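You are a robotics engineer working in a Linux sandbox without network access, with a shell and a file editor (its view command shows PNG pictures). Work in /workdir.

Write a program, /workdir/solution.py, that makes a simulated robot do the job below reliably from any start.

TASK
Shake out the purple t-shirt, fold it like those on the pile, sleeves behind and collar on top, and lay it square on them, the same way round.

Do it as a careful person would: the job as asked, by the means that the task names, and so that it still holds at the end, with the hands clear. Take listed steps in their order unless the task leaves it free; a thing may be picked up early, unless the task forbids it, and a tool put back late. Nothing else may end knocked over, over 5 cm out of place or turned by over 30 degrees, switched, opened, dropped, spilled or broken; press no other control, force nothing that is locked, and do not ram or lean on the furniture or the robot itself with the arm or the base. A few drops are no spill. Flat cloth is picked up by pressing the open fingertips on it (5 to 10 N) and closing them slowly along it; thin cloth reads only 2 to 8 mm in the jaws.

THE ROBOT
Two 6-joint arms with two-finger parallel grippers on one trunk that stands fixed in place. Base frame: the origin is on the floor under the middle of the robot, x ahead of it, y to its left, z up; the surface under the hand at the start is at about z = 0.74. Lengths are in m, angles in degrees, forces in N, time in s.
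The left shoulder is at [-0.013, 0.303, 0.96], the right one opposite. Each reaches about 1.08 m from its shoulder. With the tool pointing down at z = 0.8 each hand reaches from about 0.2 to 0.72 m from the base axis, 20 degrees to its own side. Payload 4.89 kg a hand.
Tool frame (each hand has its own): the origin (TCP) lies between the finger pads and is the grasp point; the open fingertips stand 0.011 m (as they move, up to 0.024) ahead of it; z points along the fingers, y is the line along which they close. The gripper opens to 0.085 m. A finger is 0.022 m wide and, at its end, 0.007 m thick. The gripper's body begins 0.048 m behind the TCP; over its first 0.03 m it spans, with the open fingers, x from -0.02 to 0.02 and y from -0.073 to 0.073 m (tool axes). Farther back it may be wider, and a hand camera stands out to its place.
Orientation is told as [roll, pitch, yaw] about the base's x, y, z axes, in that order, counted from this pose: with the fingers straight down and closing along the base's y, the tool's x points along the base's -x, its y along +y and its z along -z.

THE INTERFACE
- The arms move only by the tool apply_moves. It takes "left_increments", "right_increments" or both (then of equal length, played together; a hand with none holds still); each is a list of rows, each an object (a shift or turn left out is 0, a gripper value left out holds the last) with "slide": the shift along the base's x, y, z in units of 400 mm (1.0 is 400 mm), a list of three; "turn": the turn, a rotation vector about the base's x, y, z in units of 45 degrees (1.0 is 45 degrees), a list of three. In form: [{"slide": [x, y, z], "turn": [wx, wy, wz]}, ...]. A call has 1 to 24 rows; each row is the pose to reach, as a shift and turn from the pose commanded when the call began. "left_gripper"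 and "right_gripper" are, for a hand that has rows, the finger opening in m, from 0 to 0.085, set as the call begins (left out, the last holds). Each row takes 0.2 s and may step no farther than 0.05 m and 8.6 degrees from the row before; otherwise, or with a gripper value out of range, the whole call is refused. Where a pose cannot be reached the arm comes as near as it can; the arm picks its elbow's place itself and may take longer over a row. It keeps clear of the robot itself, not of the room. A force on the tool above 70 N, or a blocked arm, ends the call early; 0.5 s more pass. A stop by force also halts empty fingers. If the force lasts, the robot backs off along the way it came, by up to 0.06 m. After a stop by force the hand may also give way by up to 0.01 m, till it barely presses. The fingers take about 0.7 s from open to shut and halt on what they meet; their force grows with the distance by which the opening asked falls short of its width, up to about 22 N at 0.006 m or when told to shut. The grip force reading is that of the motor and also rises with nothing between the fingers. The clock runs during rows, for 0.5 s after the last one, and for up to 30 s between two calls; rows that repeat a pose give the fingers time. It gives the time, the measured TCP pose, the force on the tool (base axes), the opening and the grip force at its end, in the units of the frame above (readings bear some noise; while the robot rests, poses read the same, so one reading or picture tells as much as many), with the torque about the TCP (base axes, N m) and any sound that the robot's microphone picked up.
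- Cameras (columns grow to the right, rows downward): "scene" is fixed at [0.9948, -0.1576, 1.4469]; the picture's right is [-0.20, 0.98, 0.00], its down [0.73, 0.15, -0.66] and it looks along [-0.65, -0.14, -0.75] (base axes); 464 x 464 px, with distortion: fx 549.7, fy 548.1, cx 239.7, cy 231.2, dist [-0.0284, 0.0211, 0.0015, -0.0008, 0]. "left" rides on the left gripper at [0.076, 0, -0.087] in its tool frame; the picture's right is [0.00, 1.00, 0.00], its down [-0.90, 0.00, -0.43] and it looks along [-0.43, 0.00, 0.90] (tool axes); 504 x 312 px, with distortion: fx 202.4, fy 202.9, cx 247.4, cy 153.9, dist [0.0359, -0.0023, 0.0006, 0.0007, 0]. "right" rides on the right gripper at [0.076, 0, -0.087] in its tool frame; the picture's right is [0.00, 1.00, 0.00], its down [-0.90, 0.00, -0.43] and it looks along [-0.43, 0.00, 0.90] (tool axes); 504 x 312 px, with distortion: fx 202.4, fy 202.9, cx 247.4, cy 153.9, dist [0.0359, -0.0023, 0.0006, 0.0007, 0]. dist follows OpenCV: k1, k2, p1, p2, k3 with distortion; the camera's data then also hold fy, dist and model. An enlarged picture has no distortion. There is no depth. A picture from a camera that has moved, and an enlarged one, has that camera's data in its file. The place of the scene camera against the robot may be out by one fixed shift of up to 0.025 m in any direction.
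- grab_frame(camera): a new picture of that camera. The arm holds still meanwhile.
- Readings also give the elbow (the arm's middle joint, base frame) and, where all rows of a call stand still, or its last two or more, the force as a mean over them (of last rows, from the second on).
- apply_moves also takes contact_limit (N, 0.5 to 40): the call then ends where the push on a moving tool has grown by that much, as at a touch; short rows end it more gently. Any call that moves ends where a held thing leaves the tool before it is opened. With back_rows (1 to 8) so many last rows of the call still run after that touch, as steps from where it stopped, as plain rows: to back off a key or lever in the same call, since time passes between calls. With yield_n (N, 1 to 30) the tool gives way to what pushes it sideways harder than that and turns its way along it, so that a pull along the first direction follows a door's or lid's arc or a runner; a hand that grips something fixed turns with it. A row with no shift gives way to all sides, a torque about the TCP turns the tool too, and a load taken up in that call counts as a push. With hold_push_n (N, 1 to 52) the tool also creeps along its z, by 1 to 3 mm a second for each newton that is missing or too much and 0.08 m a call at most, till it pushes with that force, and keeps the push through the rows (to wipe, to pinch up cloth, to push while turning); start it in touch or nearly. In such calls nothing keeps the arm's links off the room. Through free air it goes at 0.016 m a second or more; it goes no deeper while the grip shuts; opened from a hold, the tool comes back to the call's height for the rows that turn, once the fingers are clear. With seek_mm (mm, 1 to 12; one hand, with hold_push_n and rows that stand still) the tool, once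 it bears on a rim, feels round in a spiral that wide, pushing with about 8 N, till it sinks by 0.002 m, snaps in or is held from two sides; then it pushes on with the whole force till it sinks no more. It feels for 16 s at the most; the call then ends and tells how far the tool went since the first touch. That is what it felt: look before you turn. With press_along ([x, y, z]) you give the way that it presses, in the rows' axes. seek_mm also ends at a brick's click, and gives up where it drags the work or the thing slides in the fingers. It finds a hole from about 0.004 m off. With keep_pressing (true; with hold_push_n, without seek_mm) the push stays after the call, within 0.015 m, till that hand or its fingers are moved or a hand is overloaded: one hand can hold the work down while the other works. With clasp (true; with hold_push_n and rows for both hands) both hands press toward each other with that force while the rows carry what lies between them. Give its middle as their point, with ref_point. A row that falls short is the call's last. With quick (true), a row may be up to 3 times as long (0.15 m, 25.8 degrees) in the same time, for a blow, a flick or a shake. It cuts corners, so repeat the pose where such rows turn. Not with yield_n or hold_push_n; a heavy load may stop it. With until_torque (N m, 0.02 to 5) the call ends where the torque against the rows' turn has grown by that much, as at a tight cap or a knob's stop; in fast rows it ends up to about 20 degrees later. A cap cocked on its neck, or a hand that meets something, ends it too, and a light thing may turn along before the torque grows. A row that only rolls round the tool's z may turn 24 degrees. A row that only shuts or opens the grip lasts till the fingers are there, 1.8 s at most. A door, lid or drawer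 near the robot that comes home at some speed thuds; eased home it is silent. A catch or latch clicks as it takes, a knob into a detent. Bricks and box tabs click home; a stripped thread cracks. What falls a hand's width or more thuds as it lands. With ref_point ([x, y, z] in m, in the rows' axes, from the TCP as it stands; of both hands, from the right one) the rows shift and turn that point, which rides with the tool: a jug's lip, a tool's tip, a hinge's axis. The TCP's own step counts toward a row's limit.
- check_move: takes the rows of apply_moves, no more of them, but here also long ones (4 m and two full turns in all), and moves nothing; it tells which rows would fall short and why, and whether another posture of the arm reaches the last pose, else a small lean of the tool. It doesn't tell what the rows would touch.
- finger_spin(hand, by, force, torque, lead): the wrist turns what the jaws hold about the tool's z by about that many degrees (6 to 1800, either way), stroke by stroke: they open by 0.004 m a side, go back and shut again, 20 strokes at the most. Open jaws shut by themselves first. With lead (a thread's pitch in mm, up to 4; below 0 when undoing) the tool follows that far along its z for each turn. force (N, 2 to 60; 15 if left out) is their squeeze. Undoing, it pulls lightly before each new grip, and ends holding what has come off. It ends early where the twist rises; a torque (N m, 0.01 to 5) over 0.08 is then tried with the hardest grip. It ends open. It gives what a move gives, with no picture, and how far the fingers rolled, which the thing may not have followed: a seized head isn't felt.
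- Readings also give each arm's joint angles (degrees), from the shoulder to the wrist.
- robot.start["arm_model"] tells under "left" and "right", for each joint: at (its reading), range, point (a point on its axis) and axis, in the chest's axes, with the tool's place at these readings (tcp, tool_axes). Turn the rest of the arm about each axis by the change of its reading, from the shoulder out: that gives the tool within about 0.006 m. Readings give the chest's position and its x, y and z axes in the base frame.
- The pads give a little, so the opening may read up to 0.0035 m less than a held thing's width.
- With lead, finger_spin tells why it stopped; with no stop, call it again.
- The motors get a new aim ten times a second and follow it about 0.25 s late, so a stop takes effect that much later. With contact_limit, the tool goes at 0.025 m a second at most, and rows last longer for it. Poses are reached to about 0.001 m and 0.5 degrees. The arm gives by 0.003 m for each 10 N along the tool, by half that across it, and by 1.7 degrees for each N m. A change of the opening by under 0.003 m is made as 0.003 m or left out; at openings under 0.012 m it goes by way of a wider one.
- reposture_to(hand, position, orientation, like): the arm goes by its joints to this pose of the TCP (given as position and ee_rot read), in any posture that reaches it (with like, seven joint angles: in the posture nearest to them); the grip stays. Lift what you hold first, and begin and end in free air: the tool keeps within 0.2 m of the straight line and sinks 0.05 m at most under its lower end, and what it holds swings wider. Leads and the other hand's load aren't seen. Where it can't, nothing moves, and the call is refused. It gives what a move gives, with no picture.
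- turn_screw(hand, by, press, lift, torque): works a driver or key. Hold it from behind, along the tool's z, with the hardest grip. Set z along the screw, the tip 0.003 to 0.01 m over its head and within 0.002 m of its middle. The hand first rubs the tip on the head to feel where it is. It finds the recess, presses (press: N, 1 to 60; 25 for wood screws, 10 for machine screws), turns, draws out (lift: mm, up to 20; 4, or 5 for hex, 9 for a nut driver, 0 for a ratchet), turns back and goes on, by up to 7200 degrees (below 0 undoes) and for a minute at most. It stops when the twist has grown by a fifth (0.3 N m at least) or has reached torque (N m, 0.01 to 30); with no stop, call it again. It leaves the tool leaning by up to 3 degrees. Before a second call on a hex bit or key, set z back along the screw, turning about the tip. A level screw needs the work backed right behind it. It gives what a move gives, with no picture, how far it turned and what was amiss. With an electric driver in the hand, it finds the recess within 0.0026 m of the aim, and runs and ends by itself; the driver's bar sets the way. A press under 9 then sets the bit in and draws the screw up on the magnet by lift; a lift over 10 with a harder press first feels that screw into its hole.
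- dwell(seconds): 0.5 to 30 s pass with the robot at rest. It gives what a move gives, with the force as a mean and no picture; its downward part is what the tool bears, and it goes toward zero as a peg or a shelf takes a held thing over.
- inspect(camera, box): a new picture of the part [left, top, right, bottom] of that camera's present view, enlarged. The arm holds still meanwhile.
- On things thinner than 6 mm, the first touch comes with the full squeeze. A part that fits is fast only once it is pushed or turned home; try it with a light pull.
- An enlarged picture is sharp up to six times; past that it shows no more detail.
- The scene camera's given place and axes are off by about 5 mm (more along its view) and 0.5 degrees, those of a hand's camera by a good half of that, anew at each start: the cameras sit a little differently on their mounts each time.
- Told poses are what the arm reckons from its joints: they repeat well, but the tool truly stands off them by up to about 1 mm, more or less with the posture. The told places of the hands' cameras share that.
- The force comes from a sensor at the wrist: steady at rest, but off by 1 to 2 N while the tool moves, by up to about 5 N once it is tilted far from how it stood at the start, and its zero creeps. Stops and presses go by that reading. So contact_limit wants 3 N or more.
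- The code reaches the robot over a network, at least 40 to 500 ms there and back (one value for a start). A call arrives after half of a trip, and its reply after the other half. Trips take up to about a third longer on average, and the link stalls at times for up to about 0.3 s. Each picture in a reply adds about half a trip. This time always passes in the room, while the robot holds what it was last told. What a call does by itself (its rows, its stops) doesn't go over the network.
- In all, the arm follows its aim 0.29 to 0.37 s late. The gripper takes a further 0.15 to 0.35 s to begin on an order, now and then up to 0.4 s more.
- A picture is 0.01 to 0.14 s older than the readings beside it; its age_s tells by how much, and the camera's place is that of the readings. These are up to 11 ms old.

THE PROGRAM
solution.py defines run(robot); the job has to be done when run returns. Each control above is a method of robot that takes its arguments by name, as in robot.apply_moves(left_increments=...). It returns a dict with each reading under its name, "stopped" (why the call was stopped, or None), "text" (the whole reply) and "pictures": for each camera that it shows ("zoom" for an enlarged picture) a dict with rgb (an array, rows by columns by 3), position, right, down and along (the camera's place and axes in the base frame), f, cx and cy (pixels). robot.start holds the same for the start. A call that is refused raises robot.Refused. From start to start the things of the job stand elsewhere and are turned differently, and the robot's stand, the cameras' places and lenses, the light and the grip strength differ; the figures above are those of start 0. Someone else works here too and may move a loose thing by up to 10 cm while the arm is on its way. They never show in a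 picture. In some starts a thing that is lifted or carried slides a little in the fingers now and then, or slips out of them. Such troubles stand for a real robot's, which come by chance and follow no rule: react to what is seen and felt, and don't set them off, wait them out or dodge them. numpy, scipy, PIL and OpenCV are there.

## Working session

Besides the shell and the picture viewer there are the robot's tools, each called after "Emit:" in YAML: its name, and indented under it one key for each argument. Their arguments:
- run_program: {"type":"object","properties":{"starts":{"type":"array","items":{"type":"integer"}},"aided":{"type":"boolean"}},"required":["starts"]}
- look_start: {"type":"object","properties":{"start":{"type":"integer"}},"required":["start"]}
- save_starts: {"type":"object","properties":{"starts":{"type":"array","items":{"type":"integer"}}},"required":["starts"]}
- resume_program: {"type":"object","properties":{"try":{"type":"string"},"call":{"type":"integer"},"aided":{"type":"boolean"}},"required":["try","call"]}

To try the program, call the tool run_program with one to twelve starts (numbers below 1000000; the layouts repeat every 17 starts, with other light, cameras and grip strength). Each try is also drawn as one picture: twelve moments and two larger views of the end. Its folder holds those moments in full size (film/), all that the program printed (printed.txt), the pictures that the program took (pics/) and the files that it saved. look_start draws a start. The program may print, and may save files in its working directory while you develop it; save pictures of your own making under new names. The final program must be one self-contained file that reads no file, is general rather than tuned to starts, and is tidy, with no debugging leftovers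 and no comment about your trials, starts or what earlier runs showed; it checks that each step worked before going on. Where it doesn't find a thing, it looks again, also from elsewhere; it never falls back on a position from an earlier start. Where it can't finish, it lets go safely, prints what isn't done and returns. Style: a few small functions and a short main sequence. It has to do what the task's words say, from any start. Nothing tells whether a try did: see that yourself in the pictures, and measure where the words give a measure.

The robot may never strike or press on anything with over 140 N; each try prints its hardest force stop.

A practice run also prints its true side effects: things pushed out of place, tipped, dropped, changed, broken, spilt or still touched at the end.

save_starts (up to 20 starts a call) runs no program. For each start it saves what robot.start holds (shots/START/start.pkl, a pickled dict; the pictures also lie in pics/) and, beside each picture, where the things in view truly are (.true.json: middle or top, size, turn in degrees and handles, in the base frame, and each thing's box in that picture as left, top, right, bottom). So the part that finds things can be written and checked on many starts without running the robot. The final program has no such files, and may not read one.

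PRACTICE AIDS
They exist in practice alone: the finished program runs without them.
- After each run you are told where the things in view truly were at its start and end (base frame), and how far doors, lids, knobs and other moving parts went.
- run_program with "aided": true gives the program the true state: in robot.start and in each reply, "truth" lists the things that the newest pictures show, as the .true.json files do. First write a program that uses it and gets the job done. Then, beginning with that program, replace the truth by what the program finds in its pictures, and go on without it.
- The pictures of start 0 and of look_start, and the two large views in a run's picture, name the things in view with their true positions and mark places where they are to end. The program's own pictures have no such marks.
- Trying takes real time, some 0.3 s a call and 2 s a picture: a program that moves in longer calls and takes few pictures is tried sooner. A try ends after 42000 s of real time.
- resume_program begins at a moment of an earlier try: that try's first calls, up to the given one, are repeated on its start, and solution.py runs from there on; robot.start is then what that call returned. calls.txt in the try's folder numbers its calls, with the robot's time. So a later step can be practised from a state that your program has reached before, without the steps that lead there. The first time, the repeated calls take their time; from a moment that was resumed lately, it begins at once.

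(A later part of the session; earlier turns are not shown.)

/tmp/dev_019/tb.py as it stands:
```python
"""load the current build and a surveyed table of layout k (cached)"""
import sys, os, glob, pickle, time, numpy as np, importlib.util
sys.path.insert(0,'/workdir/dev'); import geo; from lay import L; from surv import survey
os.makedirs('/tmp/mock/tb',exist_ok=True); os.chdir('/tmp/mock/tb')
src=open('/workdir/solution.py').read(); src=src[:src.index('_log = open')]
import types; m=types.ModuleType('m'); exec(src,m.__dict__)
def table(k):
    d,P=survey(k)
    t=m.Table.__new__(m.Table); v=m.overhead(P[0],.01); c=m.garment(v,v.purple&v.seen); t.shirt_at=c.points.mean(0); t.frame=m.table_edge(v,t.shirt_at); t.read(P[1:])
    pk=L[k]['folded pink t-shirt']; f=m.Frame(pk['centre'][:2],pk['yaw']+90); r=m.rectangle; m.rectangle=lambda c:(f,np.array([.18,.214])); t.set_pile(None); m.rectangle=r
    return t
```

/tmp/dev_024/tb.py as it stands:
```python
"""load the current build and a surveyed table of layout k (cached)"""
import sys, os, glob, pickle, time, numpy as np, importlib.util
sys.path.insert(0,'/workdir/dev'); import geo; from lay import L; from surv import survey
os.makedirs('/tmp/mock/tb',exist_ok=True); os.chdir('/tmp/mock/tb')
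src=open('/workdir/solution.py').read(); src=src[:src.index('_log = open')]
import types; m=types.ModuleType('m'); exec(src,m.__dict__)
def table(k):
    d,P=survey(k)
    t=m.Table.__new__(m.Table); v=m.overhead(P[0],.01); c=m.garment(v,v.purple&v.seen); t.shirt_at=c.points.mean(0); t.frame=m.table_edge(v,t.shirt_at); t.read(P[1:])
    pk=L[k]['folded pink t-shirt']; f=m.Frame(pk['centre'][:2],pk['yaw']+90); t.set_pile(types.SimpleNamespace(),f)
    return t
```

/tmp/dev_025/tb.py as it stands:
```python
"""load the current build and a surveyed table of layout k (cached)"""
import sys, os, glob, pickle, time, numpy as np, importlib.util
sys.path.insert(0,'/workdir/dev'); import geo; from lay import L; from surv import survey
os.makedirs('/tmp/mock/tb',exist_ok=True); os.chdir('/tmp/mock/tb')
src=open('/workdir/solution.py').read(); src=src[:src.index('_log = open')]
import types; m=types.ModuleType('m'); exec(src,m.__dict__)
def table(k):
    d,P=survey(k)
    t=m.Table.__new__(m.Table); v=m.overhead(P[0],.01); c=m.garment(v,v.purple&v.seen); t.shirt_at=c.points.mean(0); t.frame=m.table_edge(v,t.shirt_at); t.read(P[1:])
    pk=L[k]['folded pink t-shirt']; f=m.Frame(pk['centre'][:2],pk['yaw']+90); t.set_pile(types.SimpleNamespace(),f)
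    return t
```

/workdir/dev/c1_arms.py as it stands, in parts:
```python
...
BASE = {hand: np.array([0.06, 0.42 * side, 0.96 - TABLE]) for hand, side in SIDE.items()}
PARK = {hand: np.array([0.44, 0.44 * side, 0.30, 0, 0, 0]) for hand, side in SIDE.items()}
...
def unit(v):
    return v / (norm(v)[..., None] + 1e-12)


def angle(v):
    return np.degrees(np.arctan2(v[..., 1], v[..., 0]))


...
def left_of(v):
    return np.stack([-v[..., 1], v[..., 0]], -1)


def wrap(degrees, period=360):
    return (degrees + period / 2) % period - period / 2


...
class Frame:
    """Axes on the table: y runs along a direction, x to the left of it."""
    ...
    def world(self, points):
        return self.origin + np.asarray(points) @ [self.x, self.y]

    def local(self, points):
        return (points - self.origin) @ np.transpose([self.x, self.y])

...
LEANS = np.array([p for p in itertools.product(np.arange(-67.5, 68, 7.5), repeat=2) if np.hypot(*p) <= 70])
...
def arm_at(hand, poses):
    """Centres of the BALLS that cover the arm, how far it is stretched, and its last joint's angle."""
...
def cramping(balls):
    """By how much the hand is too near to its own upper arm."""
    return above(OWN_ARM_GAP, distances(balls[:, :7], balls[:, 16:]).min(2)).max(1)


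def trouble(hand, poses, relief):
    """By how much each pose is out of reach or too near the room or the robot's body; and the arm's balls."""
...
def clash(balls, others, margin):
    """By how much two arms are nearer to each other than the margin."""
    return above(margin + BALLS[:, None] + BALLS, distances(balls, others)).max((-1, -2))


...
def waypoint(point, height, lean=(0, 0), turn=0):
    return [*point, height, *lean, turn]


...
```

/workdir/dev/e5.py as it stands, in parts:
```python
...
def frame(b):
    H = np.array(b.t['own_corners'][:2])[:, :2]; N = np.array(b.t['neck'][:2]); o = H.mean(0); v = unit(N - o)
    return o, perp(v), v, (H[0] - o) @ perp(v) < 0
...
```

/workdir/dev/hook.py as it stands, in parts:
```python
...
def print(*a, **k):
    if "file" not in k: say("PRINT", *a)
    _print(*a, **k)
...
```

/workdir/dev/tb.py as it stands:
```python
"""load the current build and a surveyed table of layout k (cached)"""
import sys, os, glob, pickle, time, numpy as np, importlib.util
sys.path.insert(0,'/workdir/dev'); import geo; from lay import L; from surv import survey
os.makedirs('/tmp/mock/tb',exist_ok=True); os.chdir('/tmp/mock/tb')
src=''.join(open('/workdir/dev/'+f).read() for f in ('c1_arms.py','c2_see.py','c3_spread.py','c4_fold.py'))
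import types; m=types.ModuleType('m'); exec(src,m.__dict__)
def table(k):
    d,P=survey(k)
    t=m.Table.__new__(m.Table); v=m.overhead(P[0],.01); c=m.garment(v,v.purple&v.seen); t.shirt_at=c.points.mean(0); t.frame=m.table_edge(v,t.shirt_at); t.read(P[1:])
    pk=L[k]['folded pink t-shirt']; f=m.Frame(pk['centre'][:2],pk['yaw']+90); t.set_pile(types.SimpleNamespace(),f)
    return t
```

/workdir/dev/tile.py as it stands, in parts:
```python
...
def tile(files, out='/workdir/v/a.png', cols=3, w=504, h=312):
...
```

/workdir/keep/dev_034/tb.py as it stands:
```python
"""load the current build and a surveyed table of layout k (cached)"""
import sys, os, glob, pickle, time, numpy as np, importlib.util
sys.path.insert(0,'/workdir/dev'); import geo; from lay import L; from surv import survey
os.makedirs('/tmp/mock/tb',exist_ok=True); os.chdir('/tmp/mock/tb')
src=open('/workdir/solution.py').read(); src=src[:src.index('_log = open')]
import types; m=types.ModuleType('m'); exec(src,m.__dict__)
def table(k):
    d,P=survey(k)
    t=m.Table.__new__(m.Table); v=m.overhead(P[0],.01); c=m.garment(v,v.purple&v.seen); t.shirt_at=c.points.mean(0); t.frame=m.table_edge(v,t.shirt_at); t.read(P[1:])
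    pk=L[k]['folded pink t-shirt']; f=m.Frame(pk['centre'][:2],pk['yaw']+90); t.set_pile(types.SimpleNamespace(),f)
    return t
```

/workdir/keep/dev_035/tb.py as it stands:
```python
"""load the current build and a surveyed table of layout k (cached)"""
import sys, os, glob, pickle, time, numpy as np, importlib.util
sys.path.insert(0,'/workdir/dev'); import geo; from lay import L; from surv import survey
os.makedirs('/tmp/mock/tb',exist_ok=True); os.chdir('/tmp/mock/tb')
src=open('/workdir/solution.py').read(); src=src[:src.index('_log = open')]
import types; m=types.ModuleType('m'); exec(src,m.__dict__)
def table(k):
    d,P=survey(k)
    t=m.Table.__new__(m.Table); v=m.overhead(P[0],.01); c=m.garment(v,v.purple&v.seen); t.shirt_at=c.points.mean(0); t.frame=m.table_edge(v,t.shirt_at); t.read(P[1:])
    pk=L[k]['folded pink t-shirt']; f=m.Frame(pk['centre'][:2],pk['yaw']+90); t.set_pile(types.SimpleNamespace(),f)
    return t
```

View /workdir/v/a.png

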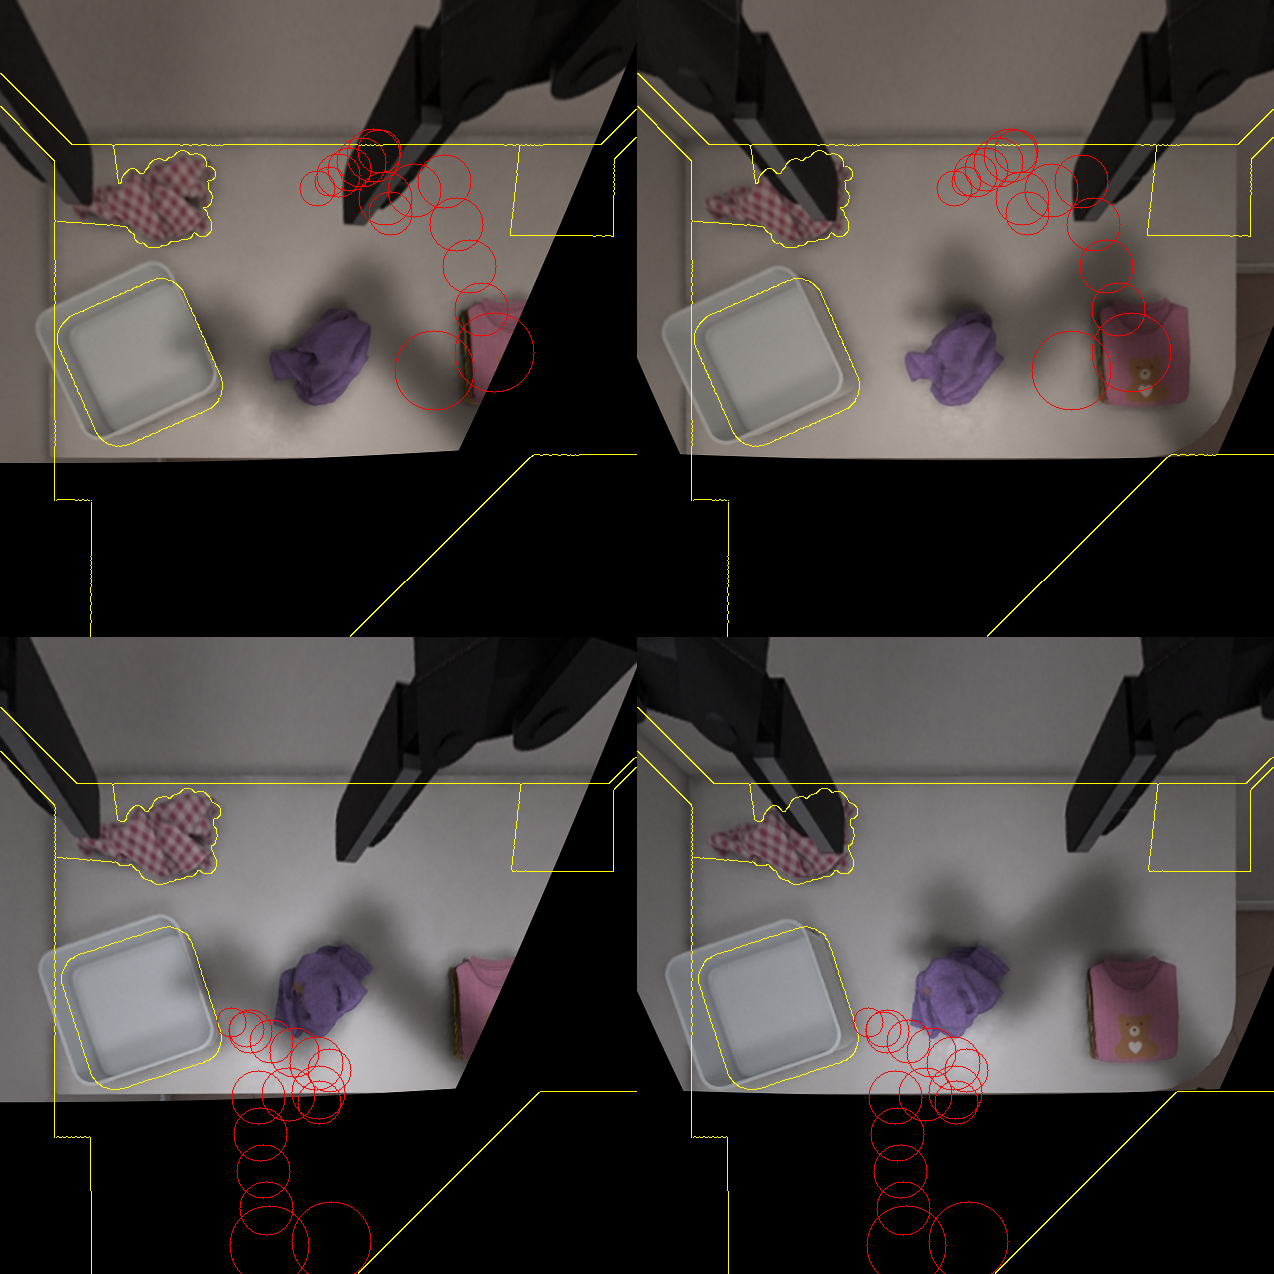

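```bash
cd /workdir; cat > dev/t_push.py <<'E'
from tb import *
import re
num=lambda l:list(map(float,re.findall(r'-?\d+\.?\d*',l)))
rows=[]
for d in sorted(glob.glob('/workdir/runs/03[0-5]_*')):
    if not os.path.exists(d+'/log.txt'): continue
    cur=None; pushes=[]; pend=False; meas=None
    for l in open(d+'/log.txt'):
        if re.search(r'\d +push \(',l):
            a=num(l); pushes.append((l.split("'")[1],np.array(a[2:8]),np.array(a[8:14]),cur)); pend=True
        elif re.search(r'\d +pile \[',l):
            a=num(l); f=m.Frame(a[1:3],a[3])
            if pend: pend=False
            else:
                if pushes and meas is not None and len(pushes)<=2:
                    s=''
                    for h,p,q,fr in pushes:
                        ah=m.unit(q[:2]-p[:2]); s+=f" [{h[0]} sh {(fr.local(q[:2])-fr.local(p[:2])).round(2)} lean side {p[3:5]@m.left_of(ah):.0f} yaw {m.wrap(p[5]-m.angle(ah),180):.0f}]"
                    print(d[-12:],f"rot {m.wrap(f.angle-meas.angle):5.1f} miss {cur.local(f.origin).round(3)}",s)
                pushes=[]; meas=f
            cur=f
E
cd dev; python3 t_push.py
```

```text
/030_start51 rot   2.4 miss [ 0.007 -0.002]  [r sh [ 0.09 -0.  ] lean side 3 yaw -69] [r sh [ 0.   -0.18] lean side 3 yaw 31]
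/033_start65 rot   4.0 miss [-0.002 -0.006]  [r sh [0.15 0.  ] lean side 1 yaw -85]
/033_start65 rot  -7.2 miss [-0.008 -0.002]  [r sh [-0.14 -0.  ] lean side -2 yaw -48]
/033_start70 rot   1.5 miss [ 0.002 -0.001]  [r sh [ 0.15 -0.  ] lean side 1 yaw 90] [r sh [ 0.   -0.12] lean side 1 yaw 23]
/033_start72 rot  -2.9 miss [-0.005 -0.003]  [r sh [ 0.15 -0.  ] lean side 1 yaw 77] [r sh [ 0.   -0.12] lean side 0 yaw 11]
/033_start77 rot  -0.1 miss [ 0.    -0.001]  [r sh [-0.   -0.12] lean side 1 yaw 4]
/033_start77 rot -24.9 miss [-0.034  0.007]  [r sh [0.   0.12] lean side 63 yaw -79]
/033_start77 rot  -4.4 miss [0.007 0.001]  [r sh [-0.   -0.15] lean side 0 yaw 20]
/034_start36 rot   4.0 miss [-0.002  0.002]  [r sh [0.15 0.  ] lean side 0 yaw -88] [r sh [-0.   -0.12] lean side 0 yaw 24]
/034_start38 rot  -2.1 miss [-0.004  0.003]  [r sh [ 0.15 -0.  ] lean side 1 yaw 75] [r sh [ 0.   -0.12] lean side 1 yaw 10]
/034_start38 rot  -2.0 miss [0.001 0.   ]  [r sh [-0.    0.12] lean side 40 yaw -21] [r sh [-0.14 -0.  ] lean side -0 yaw -65]
/034_start46 rot  -0.8 miss [-0.003  0.002]  [r sh [ 0.15 -0.  ] lean side -2 yaw 78]
/034_start47 rot  -9.1 miss [0.001 0.013]  [r sh [ 0.15 -0.  ] lean side 3 yaw 80]
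035_start300 rot   3.4 miss [-0.006 -0.002]  [r sh [ 0.   -0.15] lean side -0 yaw 28]
035_start300 rot  -6.0 miss [-0.018  0.007]  [r sh [-0.    0.15] lean side 18 yaw 63]
035_start300 rot   3.2 miss [-0.006 -0.001]  [r sh [ 0.   -0.15] lean side -1 yaw 27]
035_start300 rot  -3.0 miss [-0.009 -0.001]  [r sh [-0.    0.14] lean side 17 yaw 64]
035_start300 rot   1.6 miss [-0.003 -0.001]  [r sh [-0.   -0.12] lean side -1 yaw 27]
035_start300 rot  -2.0 miss [ 0.007 -0.   ]  [r sh [0.   0.12] lean side 17 yaw 60] [r sh [0.05 0.  ] lean side -0 yaw -71]
035_start301 rot   3.8 miss [-0.005  0.007]  [r sh [ 0.09 -0.  ] lean side -2 yaw 78] [r sh [-0.   -0.06] lean side -1 yaw 6]
035_start301 rot  -5.0 miss [ 0.002 -0.005]  [r sh [-0.08  0.  ] lean side -0 yaw -72]
035_start302 rot  -1.7 miss [-0.004  0.006]  [r sh [0.15 0.  ] lean side -3 yaw 79]
035_start302 rot  -1.0 miss [ 0.003 -0.   ]  [r sh [-0.14 -0.  ] lean side -3 yaw -60]
035_start303 rot   0.3 miss [-0.     0.003]  [r sh [-0.   -0.09] lean side 1 yaw 15]
035_start303 rot  -1.0 miss [-0.005  0.007]  [r sh [0.   0.08] lean side 39 yaw 81]
035_start303 rot   0.5 miss [-0.     0.004]  [r sh [-0.   -0.09] lean side 1 yaw 15]
035_start303 rot   2.0 miss [0.001 0.004]  [r sh [0.   0.08] lean side 39 yaw -55]
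035_start306 rot  16.4 miss [-0.011  0.002]  [r sh [0.15 0.  ] lean side -3 yaw -70] [r sh [-0.   -0.21] lean side -3 yaw 35]
035_start306 rot  -5.2 miss [-0.01   0.011]  [r sh [0.   0.17] lean side 5 yaw 56] [r sh [-0.18  0.  ] lean side -0 yaw -50]
035_start306 rot   7.7 miss [-0.008  0.005]  [r sh [ 0.15 -0.  ] lean side 2 yaw -84] [r sh [-0.   -0.18] lean side 2 yaw 25]
035_start306 rot   4.7 miss [-0.009  0.025]  [r sh [0.   0.14] lean side 11 yaw 46] [r sh [-0.15  0.  ] lean side 1 yaw -55]
035_start306 rot   6.3 miss [-0.01   0.007]  [r sh [ 0.09 -0.  ] lean side -2 yaw 84] [r sh [ 0.   -0.18] lean side -3 yaw 11]
035_start306 rot  -4.0 miss [ 0.001 -0.003]  [r sh [-0.08 -0.  ] lean side 0 yaw -64]
035_start308 rot   2.1 miss [-0.006  0.003]  [r sh [0.15 0.  ] lean side 1 yaw 88] [r sh [ 0.   -0.12] lean side 1 yaw 22]
035_start308 rot   4.0 miss [-0.001  0.015]  [r sh [-0.    0.11] lean side 17 yaw 46] [r sh [-0.14  0.  ] lean side -3 yaw -53]
035_start310 rot  -4.1 miss [-0.006 -0.001]  [r sh [ 0.15 -0.  ] lean side 1 yaw 76] [r sh [ 0.   -0.12] lean side 0 yaw 11]
035_start310 rot  -2.1 miss [-0.011  0.007]  [r sh [0.   0.13] lean side 38 yaw -61] [r sh [-0.13 -0.  ] lean side -1 yaw -63]
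035_start310 rot   1.4 miss [-0.009 -0.   ]  [r sh [ 0.15 -0.  ] lean side -2 yaw 81] [r sh [ 0.   -0.15] lean side -2 yaw 15]
```

```bash
cd /workdir; cat > dev/t_back.py <<'E'
from tb import *
import itertools
t=table(0); print(t.frame.origin,t.frame.angle)
norm,unit,angle=m.norm,m.unit,m.angle
home=m.Frame([0.454,-0.654],-62.7)
for st in (m.Frame([0.386,-0.549],-32.8),m.Frame([0.356,-0.59],-35),m.Frame([0.452,-0.486],-43.8),m.Frame([0.469,-0.446],-46.3)):
    print('pile',t.frame.local(st.origin).round(3),'to home',st.local(home.origin).round(3))
    shift=np.array([0,1])*st.local(home.origin)
    ahead = unit(st.world(shift) - st.origin)
    for side in (0,.02,-.02,.04,-.04):
      rim = st.world([side, 0.008] - unit(shift) * (m.PILE_SIZE / 2 + 0.007))
      for name,back,leans in (('std',.026,m.LEANS[(m.LEANS @ ahead < -10) & (unit(m.LEANS) @ ahead < -0.6)]),('near',.015,m.LEANS[(m.LEANS @ ahead < -10) & (unit(m.LEANS) @ ahead < -0.6)]),('wide',.026,m.LEANS[(m.LEANS @ ahead < -10)]),('any',.026,m.LEANS[(m.LEANS @ ahead <= 0)])):
        stations = [(-back, 0.12), (-back, 0.002), (norm(shift), 0.002), (norm(shift) - 0.015, 0.008), (norm(shift) - 0.015, 0.12)]
        o=[]
        for (hand, other), turn in itertools.product(itertools.permutations(m.SIDE), range(-90, 91, 45)):
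            poses = np.tile([m.waypoint(rim + along * ahead, height, turn=turn + angle(rim - m.BASE[hand][:2])) for along, height in stations], (len(leans), 1, 1))
            poses[..., 3:5] = leans[:, None]; poses[..., 2] += 0.012 * np.sin(np.radians(norm(leans)))[:, None]
            bad, balls = m.trouble(hand, poses, t.fixed); bad += m.clash(balls, m.arm_at(other, m.PARK[other])[0], 0.035)
            costs = 2e4 * bad.max(1) + norm(leans + 25 * ahead) + abs(turn) / 10; i=costs.argmin()
            o.append((round(costs[i]),hand,turn,round(leans[i]@ahead),round(leans[i]@m.left_of(ahead)),bad[i].round(3).tolist(),m.cramping(balls[i]).round(3).tolist()))
        if side==0 or name=='std': print('  ',side,name,'rim',t.frame.local(rim).round(3),min(o))
E
cd dev; python3 t_back.py
```

```text
[ 0.57644251 -0.19056078] -45.542329964928996
pile [-0.387  0.122] to home [-0.051  0.114]
   0 std rim [-0.412  0.012] (515, 'right', 45, -39, 46, [0.023, 0.021, 0.02, 0.014, 0.0], [0.023, 0.02, 0.0, 0.0, 0.0])
   0 near rim [-0.412  0.012] (287, 'right', 90, -43, 53, [0.011, 0.0, 0.011, 0.005, 0.0], [0.011, 0.0, 0.0, 0.0, 0.0])
   0 wide rim [-0.412  0.012] (57, 'right', 90, -12, 46, [0.0, 0.0, 0.0, 0.0, 0.0], [0.0, 0.0, 0.0, 0.0, 0.0])
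   0 any rim [-0.412  0.012] (40, 'right', 0, -4, 33, [0.0, 0.0, 0.0, 0.0, 0.0], [0.0, 0.0, 0.0, 0.0, 0.0])
   0.02 std rim [-0.393  0.007] (159, 'right', 90, -39, 46, [0.001, 0.005, 0.002, 0.0, 0.0], [0.001, 0.005, 0.0, 0.0, 0.0])
   -0.02 std rim [-0.432  0.016] (1150, 'left', -90, -39, 46, [0.055, 0.039, 0.019, 0.013, 0.0], [0.0, 0.0, 0.0, 0.0, 0.0])
   0.04 std rim [-0.373  0.003] (61, 'right', 90, -39, 46, [0.0, 0.0, 0.0, 0.0, 0.0], [0.0, 0.0, 0.0, 0.0, 0.0])
   -0.04 std rim [-0.451  0.021] (1803, 'left', -90, -27, 27, [0.088, 0.088, 0.0, 0.0, 0.045], [0.0, 0.0, 0.0, 0.0, 0.0])
pile [-0.437  0.131] to home [0.004 0.117]
   0 std rim [-0.458  0.019] (1887, 'left', -90, -28, 26, [0.093, 0.092, 0.005, 0.0, 0.044], [0.0, 0.0, 0.0, 0.0, 0.0])
   0 near rim [-0.458  0.019] (1524, 'left', -90, -45, 51, [0.069, 0.073, 0.03, 0.024, 0.0], [0.0, 0.0, 0.0, 0.0, 0.0])
   0 wide rim [-0.458  0.019] (66, 'right', 90, -12, 56, [0.0, 0.0, 0.0, 0.0, 0.0], [0.0, 0.0, 0.0, 0.0, 0.0])
   0 any rim [-0.458  0.019] (61, 'right', -45, -3, 44, [0.0, 0.0, 0.0, 0.0, 0.0], [0.0, 0.0, 0.0, 0.0, 0.0])
   0.02 std rim [-0.438  0.015] (1333, 'right', 45, -45, 51, [0.046, 0.064, 0.031, 0.025, 0.0], [0.046, 0.019, 0.0, 0.0, 0.0])
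   -0.02 std rim [-0.478  0.023] (2433, 'right', 45, -10, 2, [0.078, 0.121, 0.0, 0.002, 0.0], [0.078, 0.11, 0.0, 0.002, 0.0])
   0.04 std rim [-0.419  0.012] (659, 'right', 45, -41, 45, [0.03, 0.028, 0.02, 0.014, 0.0], [0.03, 0.025, 0.0, 0.0, 0.0])
   -0.04 std rim [-0.497  0.026] (2798, 'right', -90, -34, -42, [0.137, 0.137, 0.005, 0.006, 0.007], [0.137, 0.072, 0.0, 0.006, 0.007])
pile [-0.296  0.124] to home [-0.12   0.118]
   0 std rim [-0.299  0.01 ] (12, 'right', 0, -21, 11, [0.0, 0.0, 0.0, 0.0, 0.0], [0.0, 0.0, 0.0, 0.0, 0.0])
   0 near rim [-0.299  0.01 ] (12, 'right', 0, -21, 11, [0.0, 0.0, 0.0, 0.0, 0.0], [0.0, 0.0, 0.0, 0.0, 0.0])
   0 wide rim [-0.299  0.01 ] (12, 'right', 0, -21, 11, [0.0, 0.0, 0.0, 0.0, 0.0], [0.0, 0.0, 0.0, 0.0, 0.0])
   0 any rim [-0.299  0.01 ] (12, 'right', 0, -21, 11, [0.0, 0.0, 0.0, 0.0, 0.0], [0.0, 0.0, 0.0, 0.0, 0.0])
   0.02 std rim [-0.279  0.01 ] (11, 'right', 0, -16, 6, [0.0, 0.0, 0.0, 0.0, 0.0], [0.0, 0.0, 0.0, 0.0, 0.0])
   -0.02 std rim [-0.319  0.011] (18, 'right', 0, -10, 11, [0.0, 0.0, 0.0, 0.0, 0.0], [0.0, 0.0, 0.0, 0.0, 0.0])
   0.04 std rim [-0.259  0.009] (6, 'right', 0, -26, 6, [0.0, 0.0, 0.0, 0.0, 0.0], [0.0, 0.0, 0.0, 0.0, 0.0])
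   -0.04 std rim [-0.339  0.011] (22, 'right', 0, -21, 22, [0.0, 0.0, 0.0, 0.0, 0.0], [0.0, 0.0, 0.0, 0.0, 0.0])
pile [-0.256  0.107] to home [-0.155  0.14 ]
   0 std rim [-0.254 -0.006] (5, 'right', 0, -27, 5, [0.0, 0.0, 0.0, 0.0, 0.0], [0.0, 0.0, 0.0, 0.0, 0.0])
   0 near rim [-0.254 -0.006] (4, 'right', 0, -21, 0, [0.0, 0.0, 0.0, 0.0, 0.0], [0.0, 0.0, 0.0, 0.0, 0.0])
   0 wide rim [-0.254 -0.006] (5, 'right', 0, -27, 5, [0.0, 0.0, 0.0, 0.0, 0.0], [0.0, 0.0, 0.0, 0.0, 0.0])
   0 any rim [-0.254 -0.006] (5, 'right', 0, -27, 5, [0.0, 0.0, 0.0, 0.0, 0.0], [0.0, 0.0, 0.0, 0.0, 0.0])
   0.02 std rim [-0.234 -0.006] (4, 'right', 0, -21, 0, [0.0, 0.0, 0.0, 0.0, 0.0], [0.0, 0.0, 0.0, 0.0, 0.0])
   -0.02 std rim [-0.274 -0.007] (10, 'right', 0, -16, 5, [0.0, 0.0, 0.0, 0.0, 0.0], [0.0, 0.0, 0.0, 0.0, 0.0])
   0.04 std rim [-0.214 -0.006] (4, 'right', 0, -21, 0, [0.0, 0.0, 0.0, 0.0, 0.0], [0.0, 0.0, 0.0, 0.0, 0.0])
   -0.04 std rim [-0.294 -0.007] (11, 'right', 0, -21, 10, [0.0, 0.0, 0.0, 0.0, 0.0], [0.0, 0.0, 0.0, 0.0, 0.0])
```

```bash
cd /workdir; awk '$1+0>2225' runs/035_start310/log.txt | cut -c1-230; echo; awk '$1+0>1135 && $1+0<1215' runs/035_start306/log.txt | cut -c1-230; echo;  awk '$1+0>220 && $1+0<376' runs/035_start310/log.txt | cut -c1-230
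```

```text
2232.6   see purple 68 call 786 [0.666, -0.403] area 0.1216 emblem 0 whole True
2232.6   hem ([0.538, -0.545], 45) 0.0028
2232.6   flat None [0.414, 0.381]
2232.6 lay_by_tips call 786
2232.6   plan [[0.61, -0.155], [0.876, -0.431]] None cpu 0.5
2234.9   see purple 69 call 788 [0.667, -0.402] area 0.1211 emblem 0 whole True
2234.9   hem ([0.538, -0.544], 45) 0.0029
2234.9 lay_by_hem call 788
2234.9   plan [[0.471, -0.435], [0.645, -0.629]] (786, [([0.544, -0.556], 44)]) cpu 1.4
2234.9       left closing -25 askew 20 from [0.471, -0.435, 0.0, 6.411, 13.561, -115.303] to [0.45, -0.459, 0.012, -0.369, 16.766, -111.474] leans [15, 17, 24, 34, 38, 47, 34, 17, 11, 11, 17]
2234.9       right closing 135 askew 0 from [0.645, -0.629, 0.0, 0.0, 0.0, 44.697] to [0.638, -0.653, 0.012, 0.0, 0.0, 48.526] leans [0, 0, 8, 17, 38, 48, 34, 17, 8, 0, 0]
2248.7   pinch True ('left', 0.0034, [0.011, -0.005, 0.006], [-2.4, 0.6, 7.7]) ('right', 0.003, [-0.009, 0.009, 0.004], [0.4, -2.0, 6.2])
2264.7   release ('left', 0.003, [-0.0, 0.0, 0.0]) ('right', 0.003, [0.0, -0.0, -0.001])
2268.7    route 7 tight 0.032 cost 48
2276.9   see purple 70 call 802 [0.661, -0.411] area 0.135 emblem 0 whole True
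2276.9   hem ([0.525, -0.574], 48) 0.0037
2276.9   flat ([0.523, -0.573], 49) [0.424, 0.431]
2276.9   plan [[0.472, -0.512], [0.59, -0.615]] (104, []) cpu 0.8
2276.9       left closing 49 askew 0 from [0.472, -0.512, 0.0, -28.194, 24.725, -41.249] to [0.743, -0.204, 0.034, 9.196, 21.862, -41.249] leans [38, 24, 17, 21, 24, 24, 24]
2276.9       right closing 49 askew 0 from [0.59, -0.615, 0.0, 0.0, 0.0, -41.249] to [0.86, -0.307, 0.034, 11.278, -9.89, -41.249] leans [0, 11, 17, 21, 21, 21, 15]
2276.9 fold_sides call 802
2276.9   flap 1 hem [0.121, 0.029] 0.071
2276.9   flap 1 sleeve [0.217, 0.33] 0.147
2276.9   plan [[0.451, -0.472], [0.577, -0.182]] None cpu 0.0
2276.9   flap 1 sleeve [0.217, 0.33] 0.147
2276.9   plan [[0.577, -0.182]] None cpu 0.0
2276.9   plan [[0.586, -0.19]] None cpu 0.0
2276.9   plan [[0.595, -0.198]] None cpu 0.0
2276.9   flap 1 hem [0.121, 0.029] 0.071
2276.9   plan [[0.451, -0.472]] (3, []) cpu 0.1
2276.9       right closing -41 askew 0 from [0.451, -0.472, 0.0, 0.0, 0.0, 48.751] to [0.497, -0.534, 0.018, 5.639, -4.945, 48.751] leans [0, 0, 0, 8, 8, 8, 8]
2287.4   pinch True ('right', 0.0046, [0.011, -0.01, 0.004], [-1.5, 0.2, 5.2])
2289.9   release ('right', 0.0046, [0.0, 0.0, -0.002])
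2295.5   see purple 71 call 811 [0.658, -0.423] area 0.133 emblem 0 whole True
2295.5   frame [0.528, -0.594] 52.5
2295.5   flap 1 sleeve [0.22, 0.309] 0.15
2295.5   plan [[0.541, -0.215]] None cpu 0.4
2295.5   plan [[0.551, -0.222]] None cpu 0.0
2295.5   plan [[0.56, -0.23]] None cpu 0.0
2295.5   flap 1 hem [0.107, 0.043] 0.059
2295.5   plan [[0.469, -0.495]] (4, []) cpu 0.2
2295.5       right closing -37 askew 0 from [0.469, -0.495, 0.0, 0.0, 0.0, 52.537] to [0.5, -0.557, 0.018, 5.953, -4.562, 52.537] leans [0, 0, 0, 8, 8, 8, 8]
2309.4   pinch True ('right', 0.0042, [0.012, -0.009, 0.004], [-1.9, 1.9, 8.0])
2311.9   release ('right', 0.0042, [-0.0, -0.0, -0.002])
2317.7   see purple 72 call 820 [0.659, -0.443] area 0.1257 emblem 1 whole True
2317.7   frame [0.542, -0.625] 58.8
2317.7   flap 1 hem [0.091, 0.079] 0.031
2317.7   flap 1 sleeve [0.218, 0.29] 0.148
2317.7 PRINT Not done: a side would not stay folded in
2320.3 end

1138.7   see purple 35 call 406 [0.757, -0.393] area 0.1352 emblem 0 whole True
1138.7   hem ([0.928, -0.276], 215) 0.0027
1138.7   flat ([0.93, -0.276], 215) [0.467, 0.421]
1138.7   plan [[0.964, -0.346], [0.875, -0.218]] None cpu 0.6
1138.7   plan [[0.95, -0.357], [0.86, -0.229]] (171, []) cpu 0.5
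1138.7       right closing -145 askew 0 from [0.95, -0.357, 0.0, 0.0, 0.0, -55.189] to [0.642, -0.57, 0.034, -18.473, -12.845, -55.189] leans [0, 8, 8, 15, 23, 23, 23]
1138.7       left closing -105 askew 40 from [0.86, -0.229, 0.0, -36.19, 9.825, -15.189] to [0.552, -0.454, 0.034, -43.428, 11.79, -95.189] leans [37, 38, 38, 38, 45, 45, 45]
1138.7 fold_sides call 406
1138.7   flap -1 hem [0.139, 0.017] 0.074
1138.7   flap -1 sleeve [0.22, 0.311] 0.15
1138.7   plan [[0.836, -0.171], [0.549, -0.272]] (273, []) cpu 0.5
1138.7       left closing -75 askew -20 from [0.836, -0.171, 0.0, -29.003, -7.669, 14.811] to [0.899, -0.252, 0.018, -40.506, 35.836, 54.811] leans [30, 27, 32, 32, 38, 48, 54]
1138.7       right closing -55 askew 0 from [0.549, -0.272, 0.0, -6.158, -4.282, 34.811] to [0.685, -0.467, 0.028, 12.845, -18.473, 34.811] leans [8, 7, 7, 15, 22, 22, 22]
1154.7   pinch True ('left', 0.0043, [0.002, -0.013, 0.008], [-0.6, 1.5, 7.1]) ('right', 0.004, [0.009, -0.012, 0.004], [-0.5, 1.3, 7.5])
1158.2   release ('left', 0.004, [0.0, 0.001, -0.003]) ('right', 0.004, [0.0, -0.001, -0.003])
1164.6   see purple 36 call 416 [0.785, -0.434] area 0.0966 emblem 0 whole True
1164.6   frame [0.935, -0.274] 214.5
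1164.6   flap 1 hem [0.136, 0.019] 0.07
1164.6   flap 1 sleeve [0.215, 0.315] 0.146
1164.6   plan [[0.996, -0.397], [0.797, -0.629]] None cpu 0.5
1164.6   flap 1 sleeve [0.215, 0.315] 0.146
1164.6   plan [[0.797, -0.629]] (5, []) cpu 0.1
1164.6       right closing 124 askew 0 from [0.797, -0.629, 0.0, 0.0, 0.0, 34.47] to [0.66, -0.429, 0.038, -12.734, 18.55, 34.47] leans [0, 8, 8, 15, 22, 22, 22]
1177.5   pinch True ('right', 0.0028, [-0.007, 0.012, 0.004], [1.2, -1.8, 6.1])
1180.9   release ('right', 0.0028, [-0.001, 0.001, -0.004])
1185.9   see purple 37 call 425 [0.776, -0.403] area 0.0704 emblem 0 whole True
1185.9   frame [0.934, -0.273] 215.0
1185.9   flap 1 hem [0.139, 0.041] 0.069
1185.9   plan [[0.98, -0.411]] (5, []) cpu 0.4
1185.9       right closing 125 askew 0 from [0.98, -0.411, 0.0, -6.14, -4.307, 35.049] to [0.947, -0.312, 0.018, -4.307, 6.14, 35.049] leans [8, 8, 8, 8, 8, 8, 8]
1194.6   pinch True ('right', 0.0025, [-0.008, 0.011, 0.005], [1.5, -1.9, 5.8])
1197.0   release ('right', 0.0025, [-0.0, 0.001, -0.004])
1202.3   see purple 38 call 434 [0.769, -0.4] area 0.0681 emblem 0 whole True
1202.3   frame [0.93, -0.266] 216.4
1202.3 fold_in_half call 434
1202.3   strip [0.949, -0.285] -147.7 [[-0.07, 0.071], [-0.077, 0.081], [-0.085, 0.087], [-0.088, 0.09], [-0.088, 0.088]]
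1202.3   plan [[0.975, -0.331], [0.91, -0.247]] None cpu 0.4
1202.3   plan [[0.978, -0.339], [0.904, -0.242]] None cpu 0.1
1204.4   see purple 39 call 436 [0.767, -0.4] area 0.0667 emblem 0 whole True
1204.4   strip [0.945, -0.287] -148.0 [[-0.071, 0.068], [-0.077, 0.079], [-0.084, 0.085], [-0.088, 0.088], [-0.086, 0.087]]
1204.4   plan [[0.966, -0.335], [0.901, -0.253]] None cpu 0.3
1204.4   plan [[0.968, -0.343], [0.895, -0.247]] None cpu 0.0
1206.6   see purple 40 call 438 [0.767, -0.4] area 0.0668 emblem 0 whole True
1206.6   strip [0.946, -0.287] -148.0 [[-0.071, 0.068], [-0.077, 0.079], [-0.084, 0.085], [-0.088, 0.089], [-0.086, 0.088]]
1206.6   plan [[0.961, -0.338], [0.896, -0.256]] None cpu 0.3
1206.6   plan [[0.963, -0.346], [0.89, -0.25]] None cpu 0.1
1208.7   see purple 41 call 440 [0.768, -0.4] area 0.0669 emblem 0 whole True
1208.7   strip [0.946, -0.287] -148.0 [[-0.071, 0.07], [-0.077, 0.079], [-0.084, 0.085], [-0.088, 0.088], [-0.087, 0.087]]
1208.7   plan [[0.955, -0.343], [0.89, -0.26]] None cpu 0.3
1208.7   plan [[0.957, -0.351], [0.884, -0.254]] None cpu 0.1
1210.8   see purple 42 call 442 [0.768, -0.4] area 0.0668 emblem 0 whole True
1210.8 PRINT Starting over: the shirt could not be folded in half
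1212.8   see purple 43 call 444 [0.769, -0.4] area 0.0686 emblem 0 whole True
1212.8   hem ([0.77, -0.3], -62) 0.0205
1212.8 draw_out call 444
1212.8   plan [[0.968, -0.325]] (29, [([0.848, -0.636], 114)]) cpu 0.8
1212.8       right closing -190 askew -20 from [0.968, -0.325, 0.0, -1.285, -7.389, 80.133] to [0.848, -0.636, 0.012, 0.0, 0.0, 80.133] leans [8, 8, 8, 11, 11, 17, 8, 0, 0, 0, 0]

 224.2   see purple 7 call 76 [0.698, -0.424] area 0.1361 emblem 0 whole True
 224.2   hem ([0.845, -0.271], 227) 0.0028
 224.2   flat ([0.844, -0.272], 228) [0.414, 0.434]
 224.2   plan [[0.894, -0.333], [0.779, -0.228]] (163, []) cpu 0.9
 224.2       right closing -132 askew 0 from [0.894, -0.333, 0.0, 5.546, -5.049, -42.31] to [0.618, -0.636, 0.034, -15.146, -16.639, -42.31] leans [8, 8, 8, 15, 22, 22, 22]
 224.2       left closing -132 askew 0 from [0.779, -0.228, 0.0, -16.639, 15.146, -42.31] to [0.503, -0.531, 0.034, -33.278, 30.292, -42.31] leans [22, 31, 31, 31, 31, 38, 45]
 224.2 fold_sides call 76
 224.2   flap -1 hem [0.133, 0.013] 0.075
 224.2   flap -1 sleeve [0.21, 0.297] 0.141
 224.2   plan [[0.737, -0.192], [0.489, -0.35]] (76, []) cpu 0.2
 224.2       left closing -62 askew -20 from [0.737, -0.192, 0.0, -6.641, -3.485, 27.69] to [0.804, -0.252, 0.018, -17.096, 16.438, 67.69] leans [8, 8, 15, 15, 17, 21, 24]
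 224.2       right closing -42 askew 0 from [0.489, -0.35, 0.0, 0.0, 0.0, 47.69] to [0.65, -0.496, 0.028, 16.639, -15.146, 47.69] leans [0, 8, 8, 15, 22, 22, 22]
 238.6   pinch True ('left', 0.0042, [0.008, -0.013, 0.004], [-1.1, 1.1, 6.6]) ('right', 0.0042, [0.011, -0.01, 0.005], [-1.6, 0.9, 8.5])
 242.3   release ('left', 0.0034, [-0.001, 0.0, -0.003]) ('right', 0.0042, [0.0, -0.001, -0.003])
 249.1   see purple 8 call 85 [0.727, -0.447] area 0.1009 emblem 0 whole True
 249.1   frame [0.841, -0.263] 228.7
 249.1   flap 1 hem [0.139, 0.024] 0.069
 249.1   flap 1 sleeve [0.17, 0.344] 0.1
 249.1   plan [[0.931, -0.372], [0.742, -0.633]] None cpu 0.5
 249.1   flap 1 sleeve [0.17, 0.344] 0.1
 249.1   plan [[0.742, -0.633]] (5, []) cpu 0.1
 249.1       right closing 139 askew 0 from [0.742, -0.633, 0.0, 0.0, 0.0, 48.679] to [0.627, -0.533, 0.038, -16.898, 14.856, 48.679] leans [0, 8, 8, 15, 22, 22, 22]
 258.4   pinch True ('right', 0.0042, [-0.01, 0.009, 0.006], [0.9, -1.6, 7.8])
 261.7   release ('right', 0.0042, [-0.001, 0.001, -0.004])
 267.3   see purple 9 call 94 [0.719, -0.431] area 0.0807 emblem 0 whole True
 267.3   frame [0.838, -0.267] 229.5
 267.3   flap 1 hem [0.151, 0.057] 0.076
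 267.3   plan [[0.917, -0.409]] (3, []) cpu 0.4
 267.3       right closing 140 askew 0 from [0.917, -0.409, 0.0, 0.0, 0.0, 49.547] to [0.851, -0.294, 0.018, -5.707, 4.866, 49.547] leans [0, 0, 0, 7, 7, 7, 7]
 277.0   pinch True ('right', 0.003, [-0.01, 0.009, 0.004], [0.8, -1.8, 7.4])
 279.6   release ('right', 0.003, [-0.001, 0.0, -0.004])
 285.2   see purple 10 call 103 [0.705, -0.422] area 0.0721 emblem 0 whole True
 285.2   frame [0.834, -0.249] 232.5
 285.2 fold_in_half call 103
 285.2   strip [0.84, -0.25] -128.3 [[-0.072, 0.071], [-0.082, 0.082], [-0.086, 0.089], [-0.089, 0.089], [-0.09, 0.089]]
 285.2   plan [[0.877, -0.291], [0.791, -0.224]] (353, []) cpu 0.7
 285.2       right closing -168 askew -40 from [0.877, -0.291, 0.0, 4.577, -22.03, -78.262] to [0.622, -0.599, 0.034, -18.978, -19.264, 1.738] leans [22, 17, 17, 17, 17, 21, 27]
 285.2       left closing -128 askew 0 from [0.791, -0.224, 0.0, -17.667, 13.933, -38.262] to [0.548, -0.532, 0.034, -26.044, 39.645, -38.262] leans [22, 46, 53, 53, 46, 38, 47]
 303.9   pinch True ('right', 0.0057, [-0.012, -0.003, 0.008], [0.8, 0.0, 7.9]) ('left', 0.003, [-0.009, -0.013, 0.007], [0.1, 1.4, 8.7])
 308.9   release ('right', 0.003, [-0.001, -0.0, -0.004]) ('left', 0.003, [-0.002, -0.001, -0.004])
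 316.2   see purple 11 call 113 [0.633, -0.51] area 0.0374 emblem 0 whole True
 318.9   see pink 11 call 115 [0.436, -0.668] area 0.0374 emblem 53 whole True
 318.9   rect [0.435, -0.668] -33.3 [0.178, 0.212] extent [[-0.091, -0.109], [0.093, 0.113]]
 318.9   pile [0.435, -0.668] -33.3
 318.9 lay_on_pile call 115
 318.9   rect [0.631, -0.511] -127.3 [0.186, 0.205] extent [[-0.095, -0.106], [0.095, 0.114]]
 318.9   delivery
 318.9   plan [[0.631, -0.511]] None cpu 2.2
 318.9   stopover
 318.9   plan [[0.631, -0.511]] (745, [([0.656, -0.3], 54)]) cpu 16.0
 318.9       right closing -127 askew 0 from [0.74, -0.485, 0.0, 0.0, 0.0, 142.738] to [0.669, -0.403, 0.025, -24.133, -19.335, 144.328] leans [0, 0, 8, 8, 0, 0, 0, 8, 15, 22, 30, 30, 31]
 318.9       left closing -127 askew 0 from [0.627, -0.406, 0.0, -23.876, 18.164, -37.262] to [0.56, -0.317, 0.025, 0.0, 0.0, -35.672] leans [30, 31, 34, 40, 27, 21, 17, 15, 15, 17, 11, 11, 0]
 352.5   pinch True ('right', 0.0076, [-0.013, -0.019, 0.008], [0.8, 2.1, 11.9]) ('left', 0.0087, [-0.014, -0.02, 0.011], [1.3, 3.4, 12.7])
 362.7   release ('right', 0.0068, [-0.001, -0.0, 0.001]) ('left', 0.0084, [0.0, -0.001, 0.001])
 367.1    route 4 tight 0.045 cost 66
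 372.8   see purple 12 call 126 [0.646, -0.307] area 0.0399 emblem 31 whole True
 372.8   rect [0.643, -0.308] 51.3 [0.217, 0.199] extent [[-0.12, -0.104], [0.12, 0.111]]
 372.8 push_pile call 126
 372.8 PRINT Starting over: the folded shirt is not of the pile's shape
 375.1   see purple 13 call 128 [0.647, -0.307] area 0.0407 emblem 32 whole True
 375.1   hem ([0.704, -0.24], 224) 0.0262
 375.1 draw_out call 128
 375.1   plan [[0.758, -0.334]] (7, [([0.848, -0.652], 124)]) cpu 1.3
 375.1       right closing 166 askew 0 from [0.758, -0.334, 0.0, 0.0, 0.0, 76.269] to [0.848, -0.652, 0.012, 0.0, 0.0, 76.269] leans [0, 0, 0, 0, 0, 0, 0, 0, 0, 0, 0]
```

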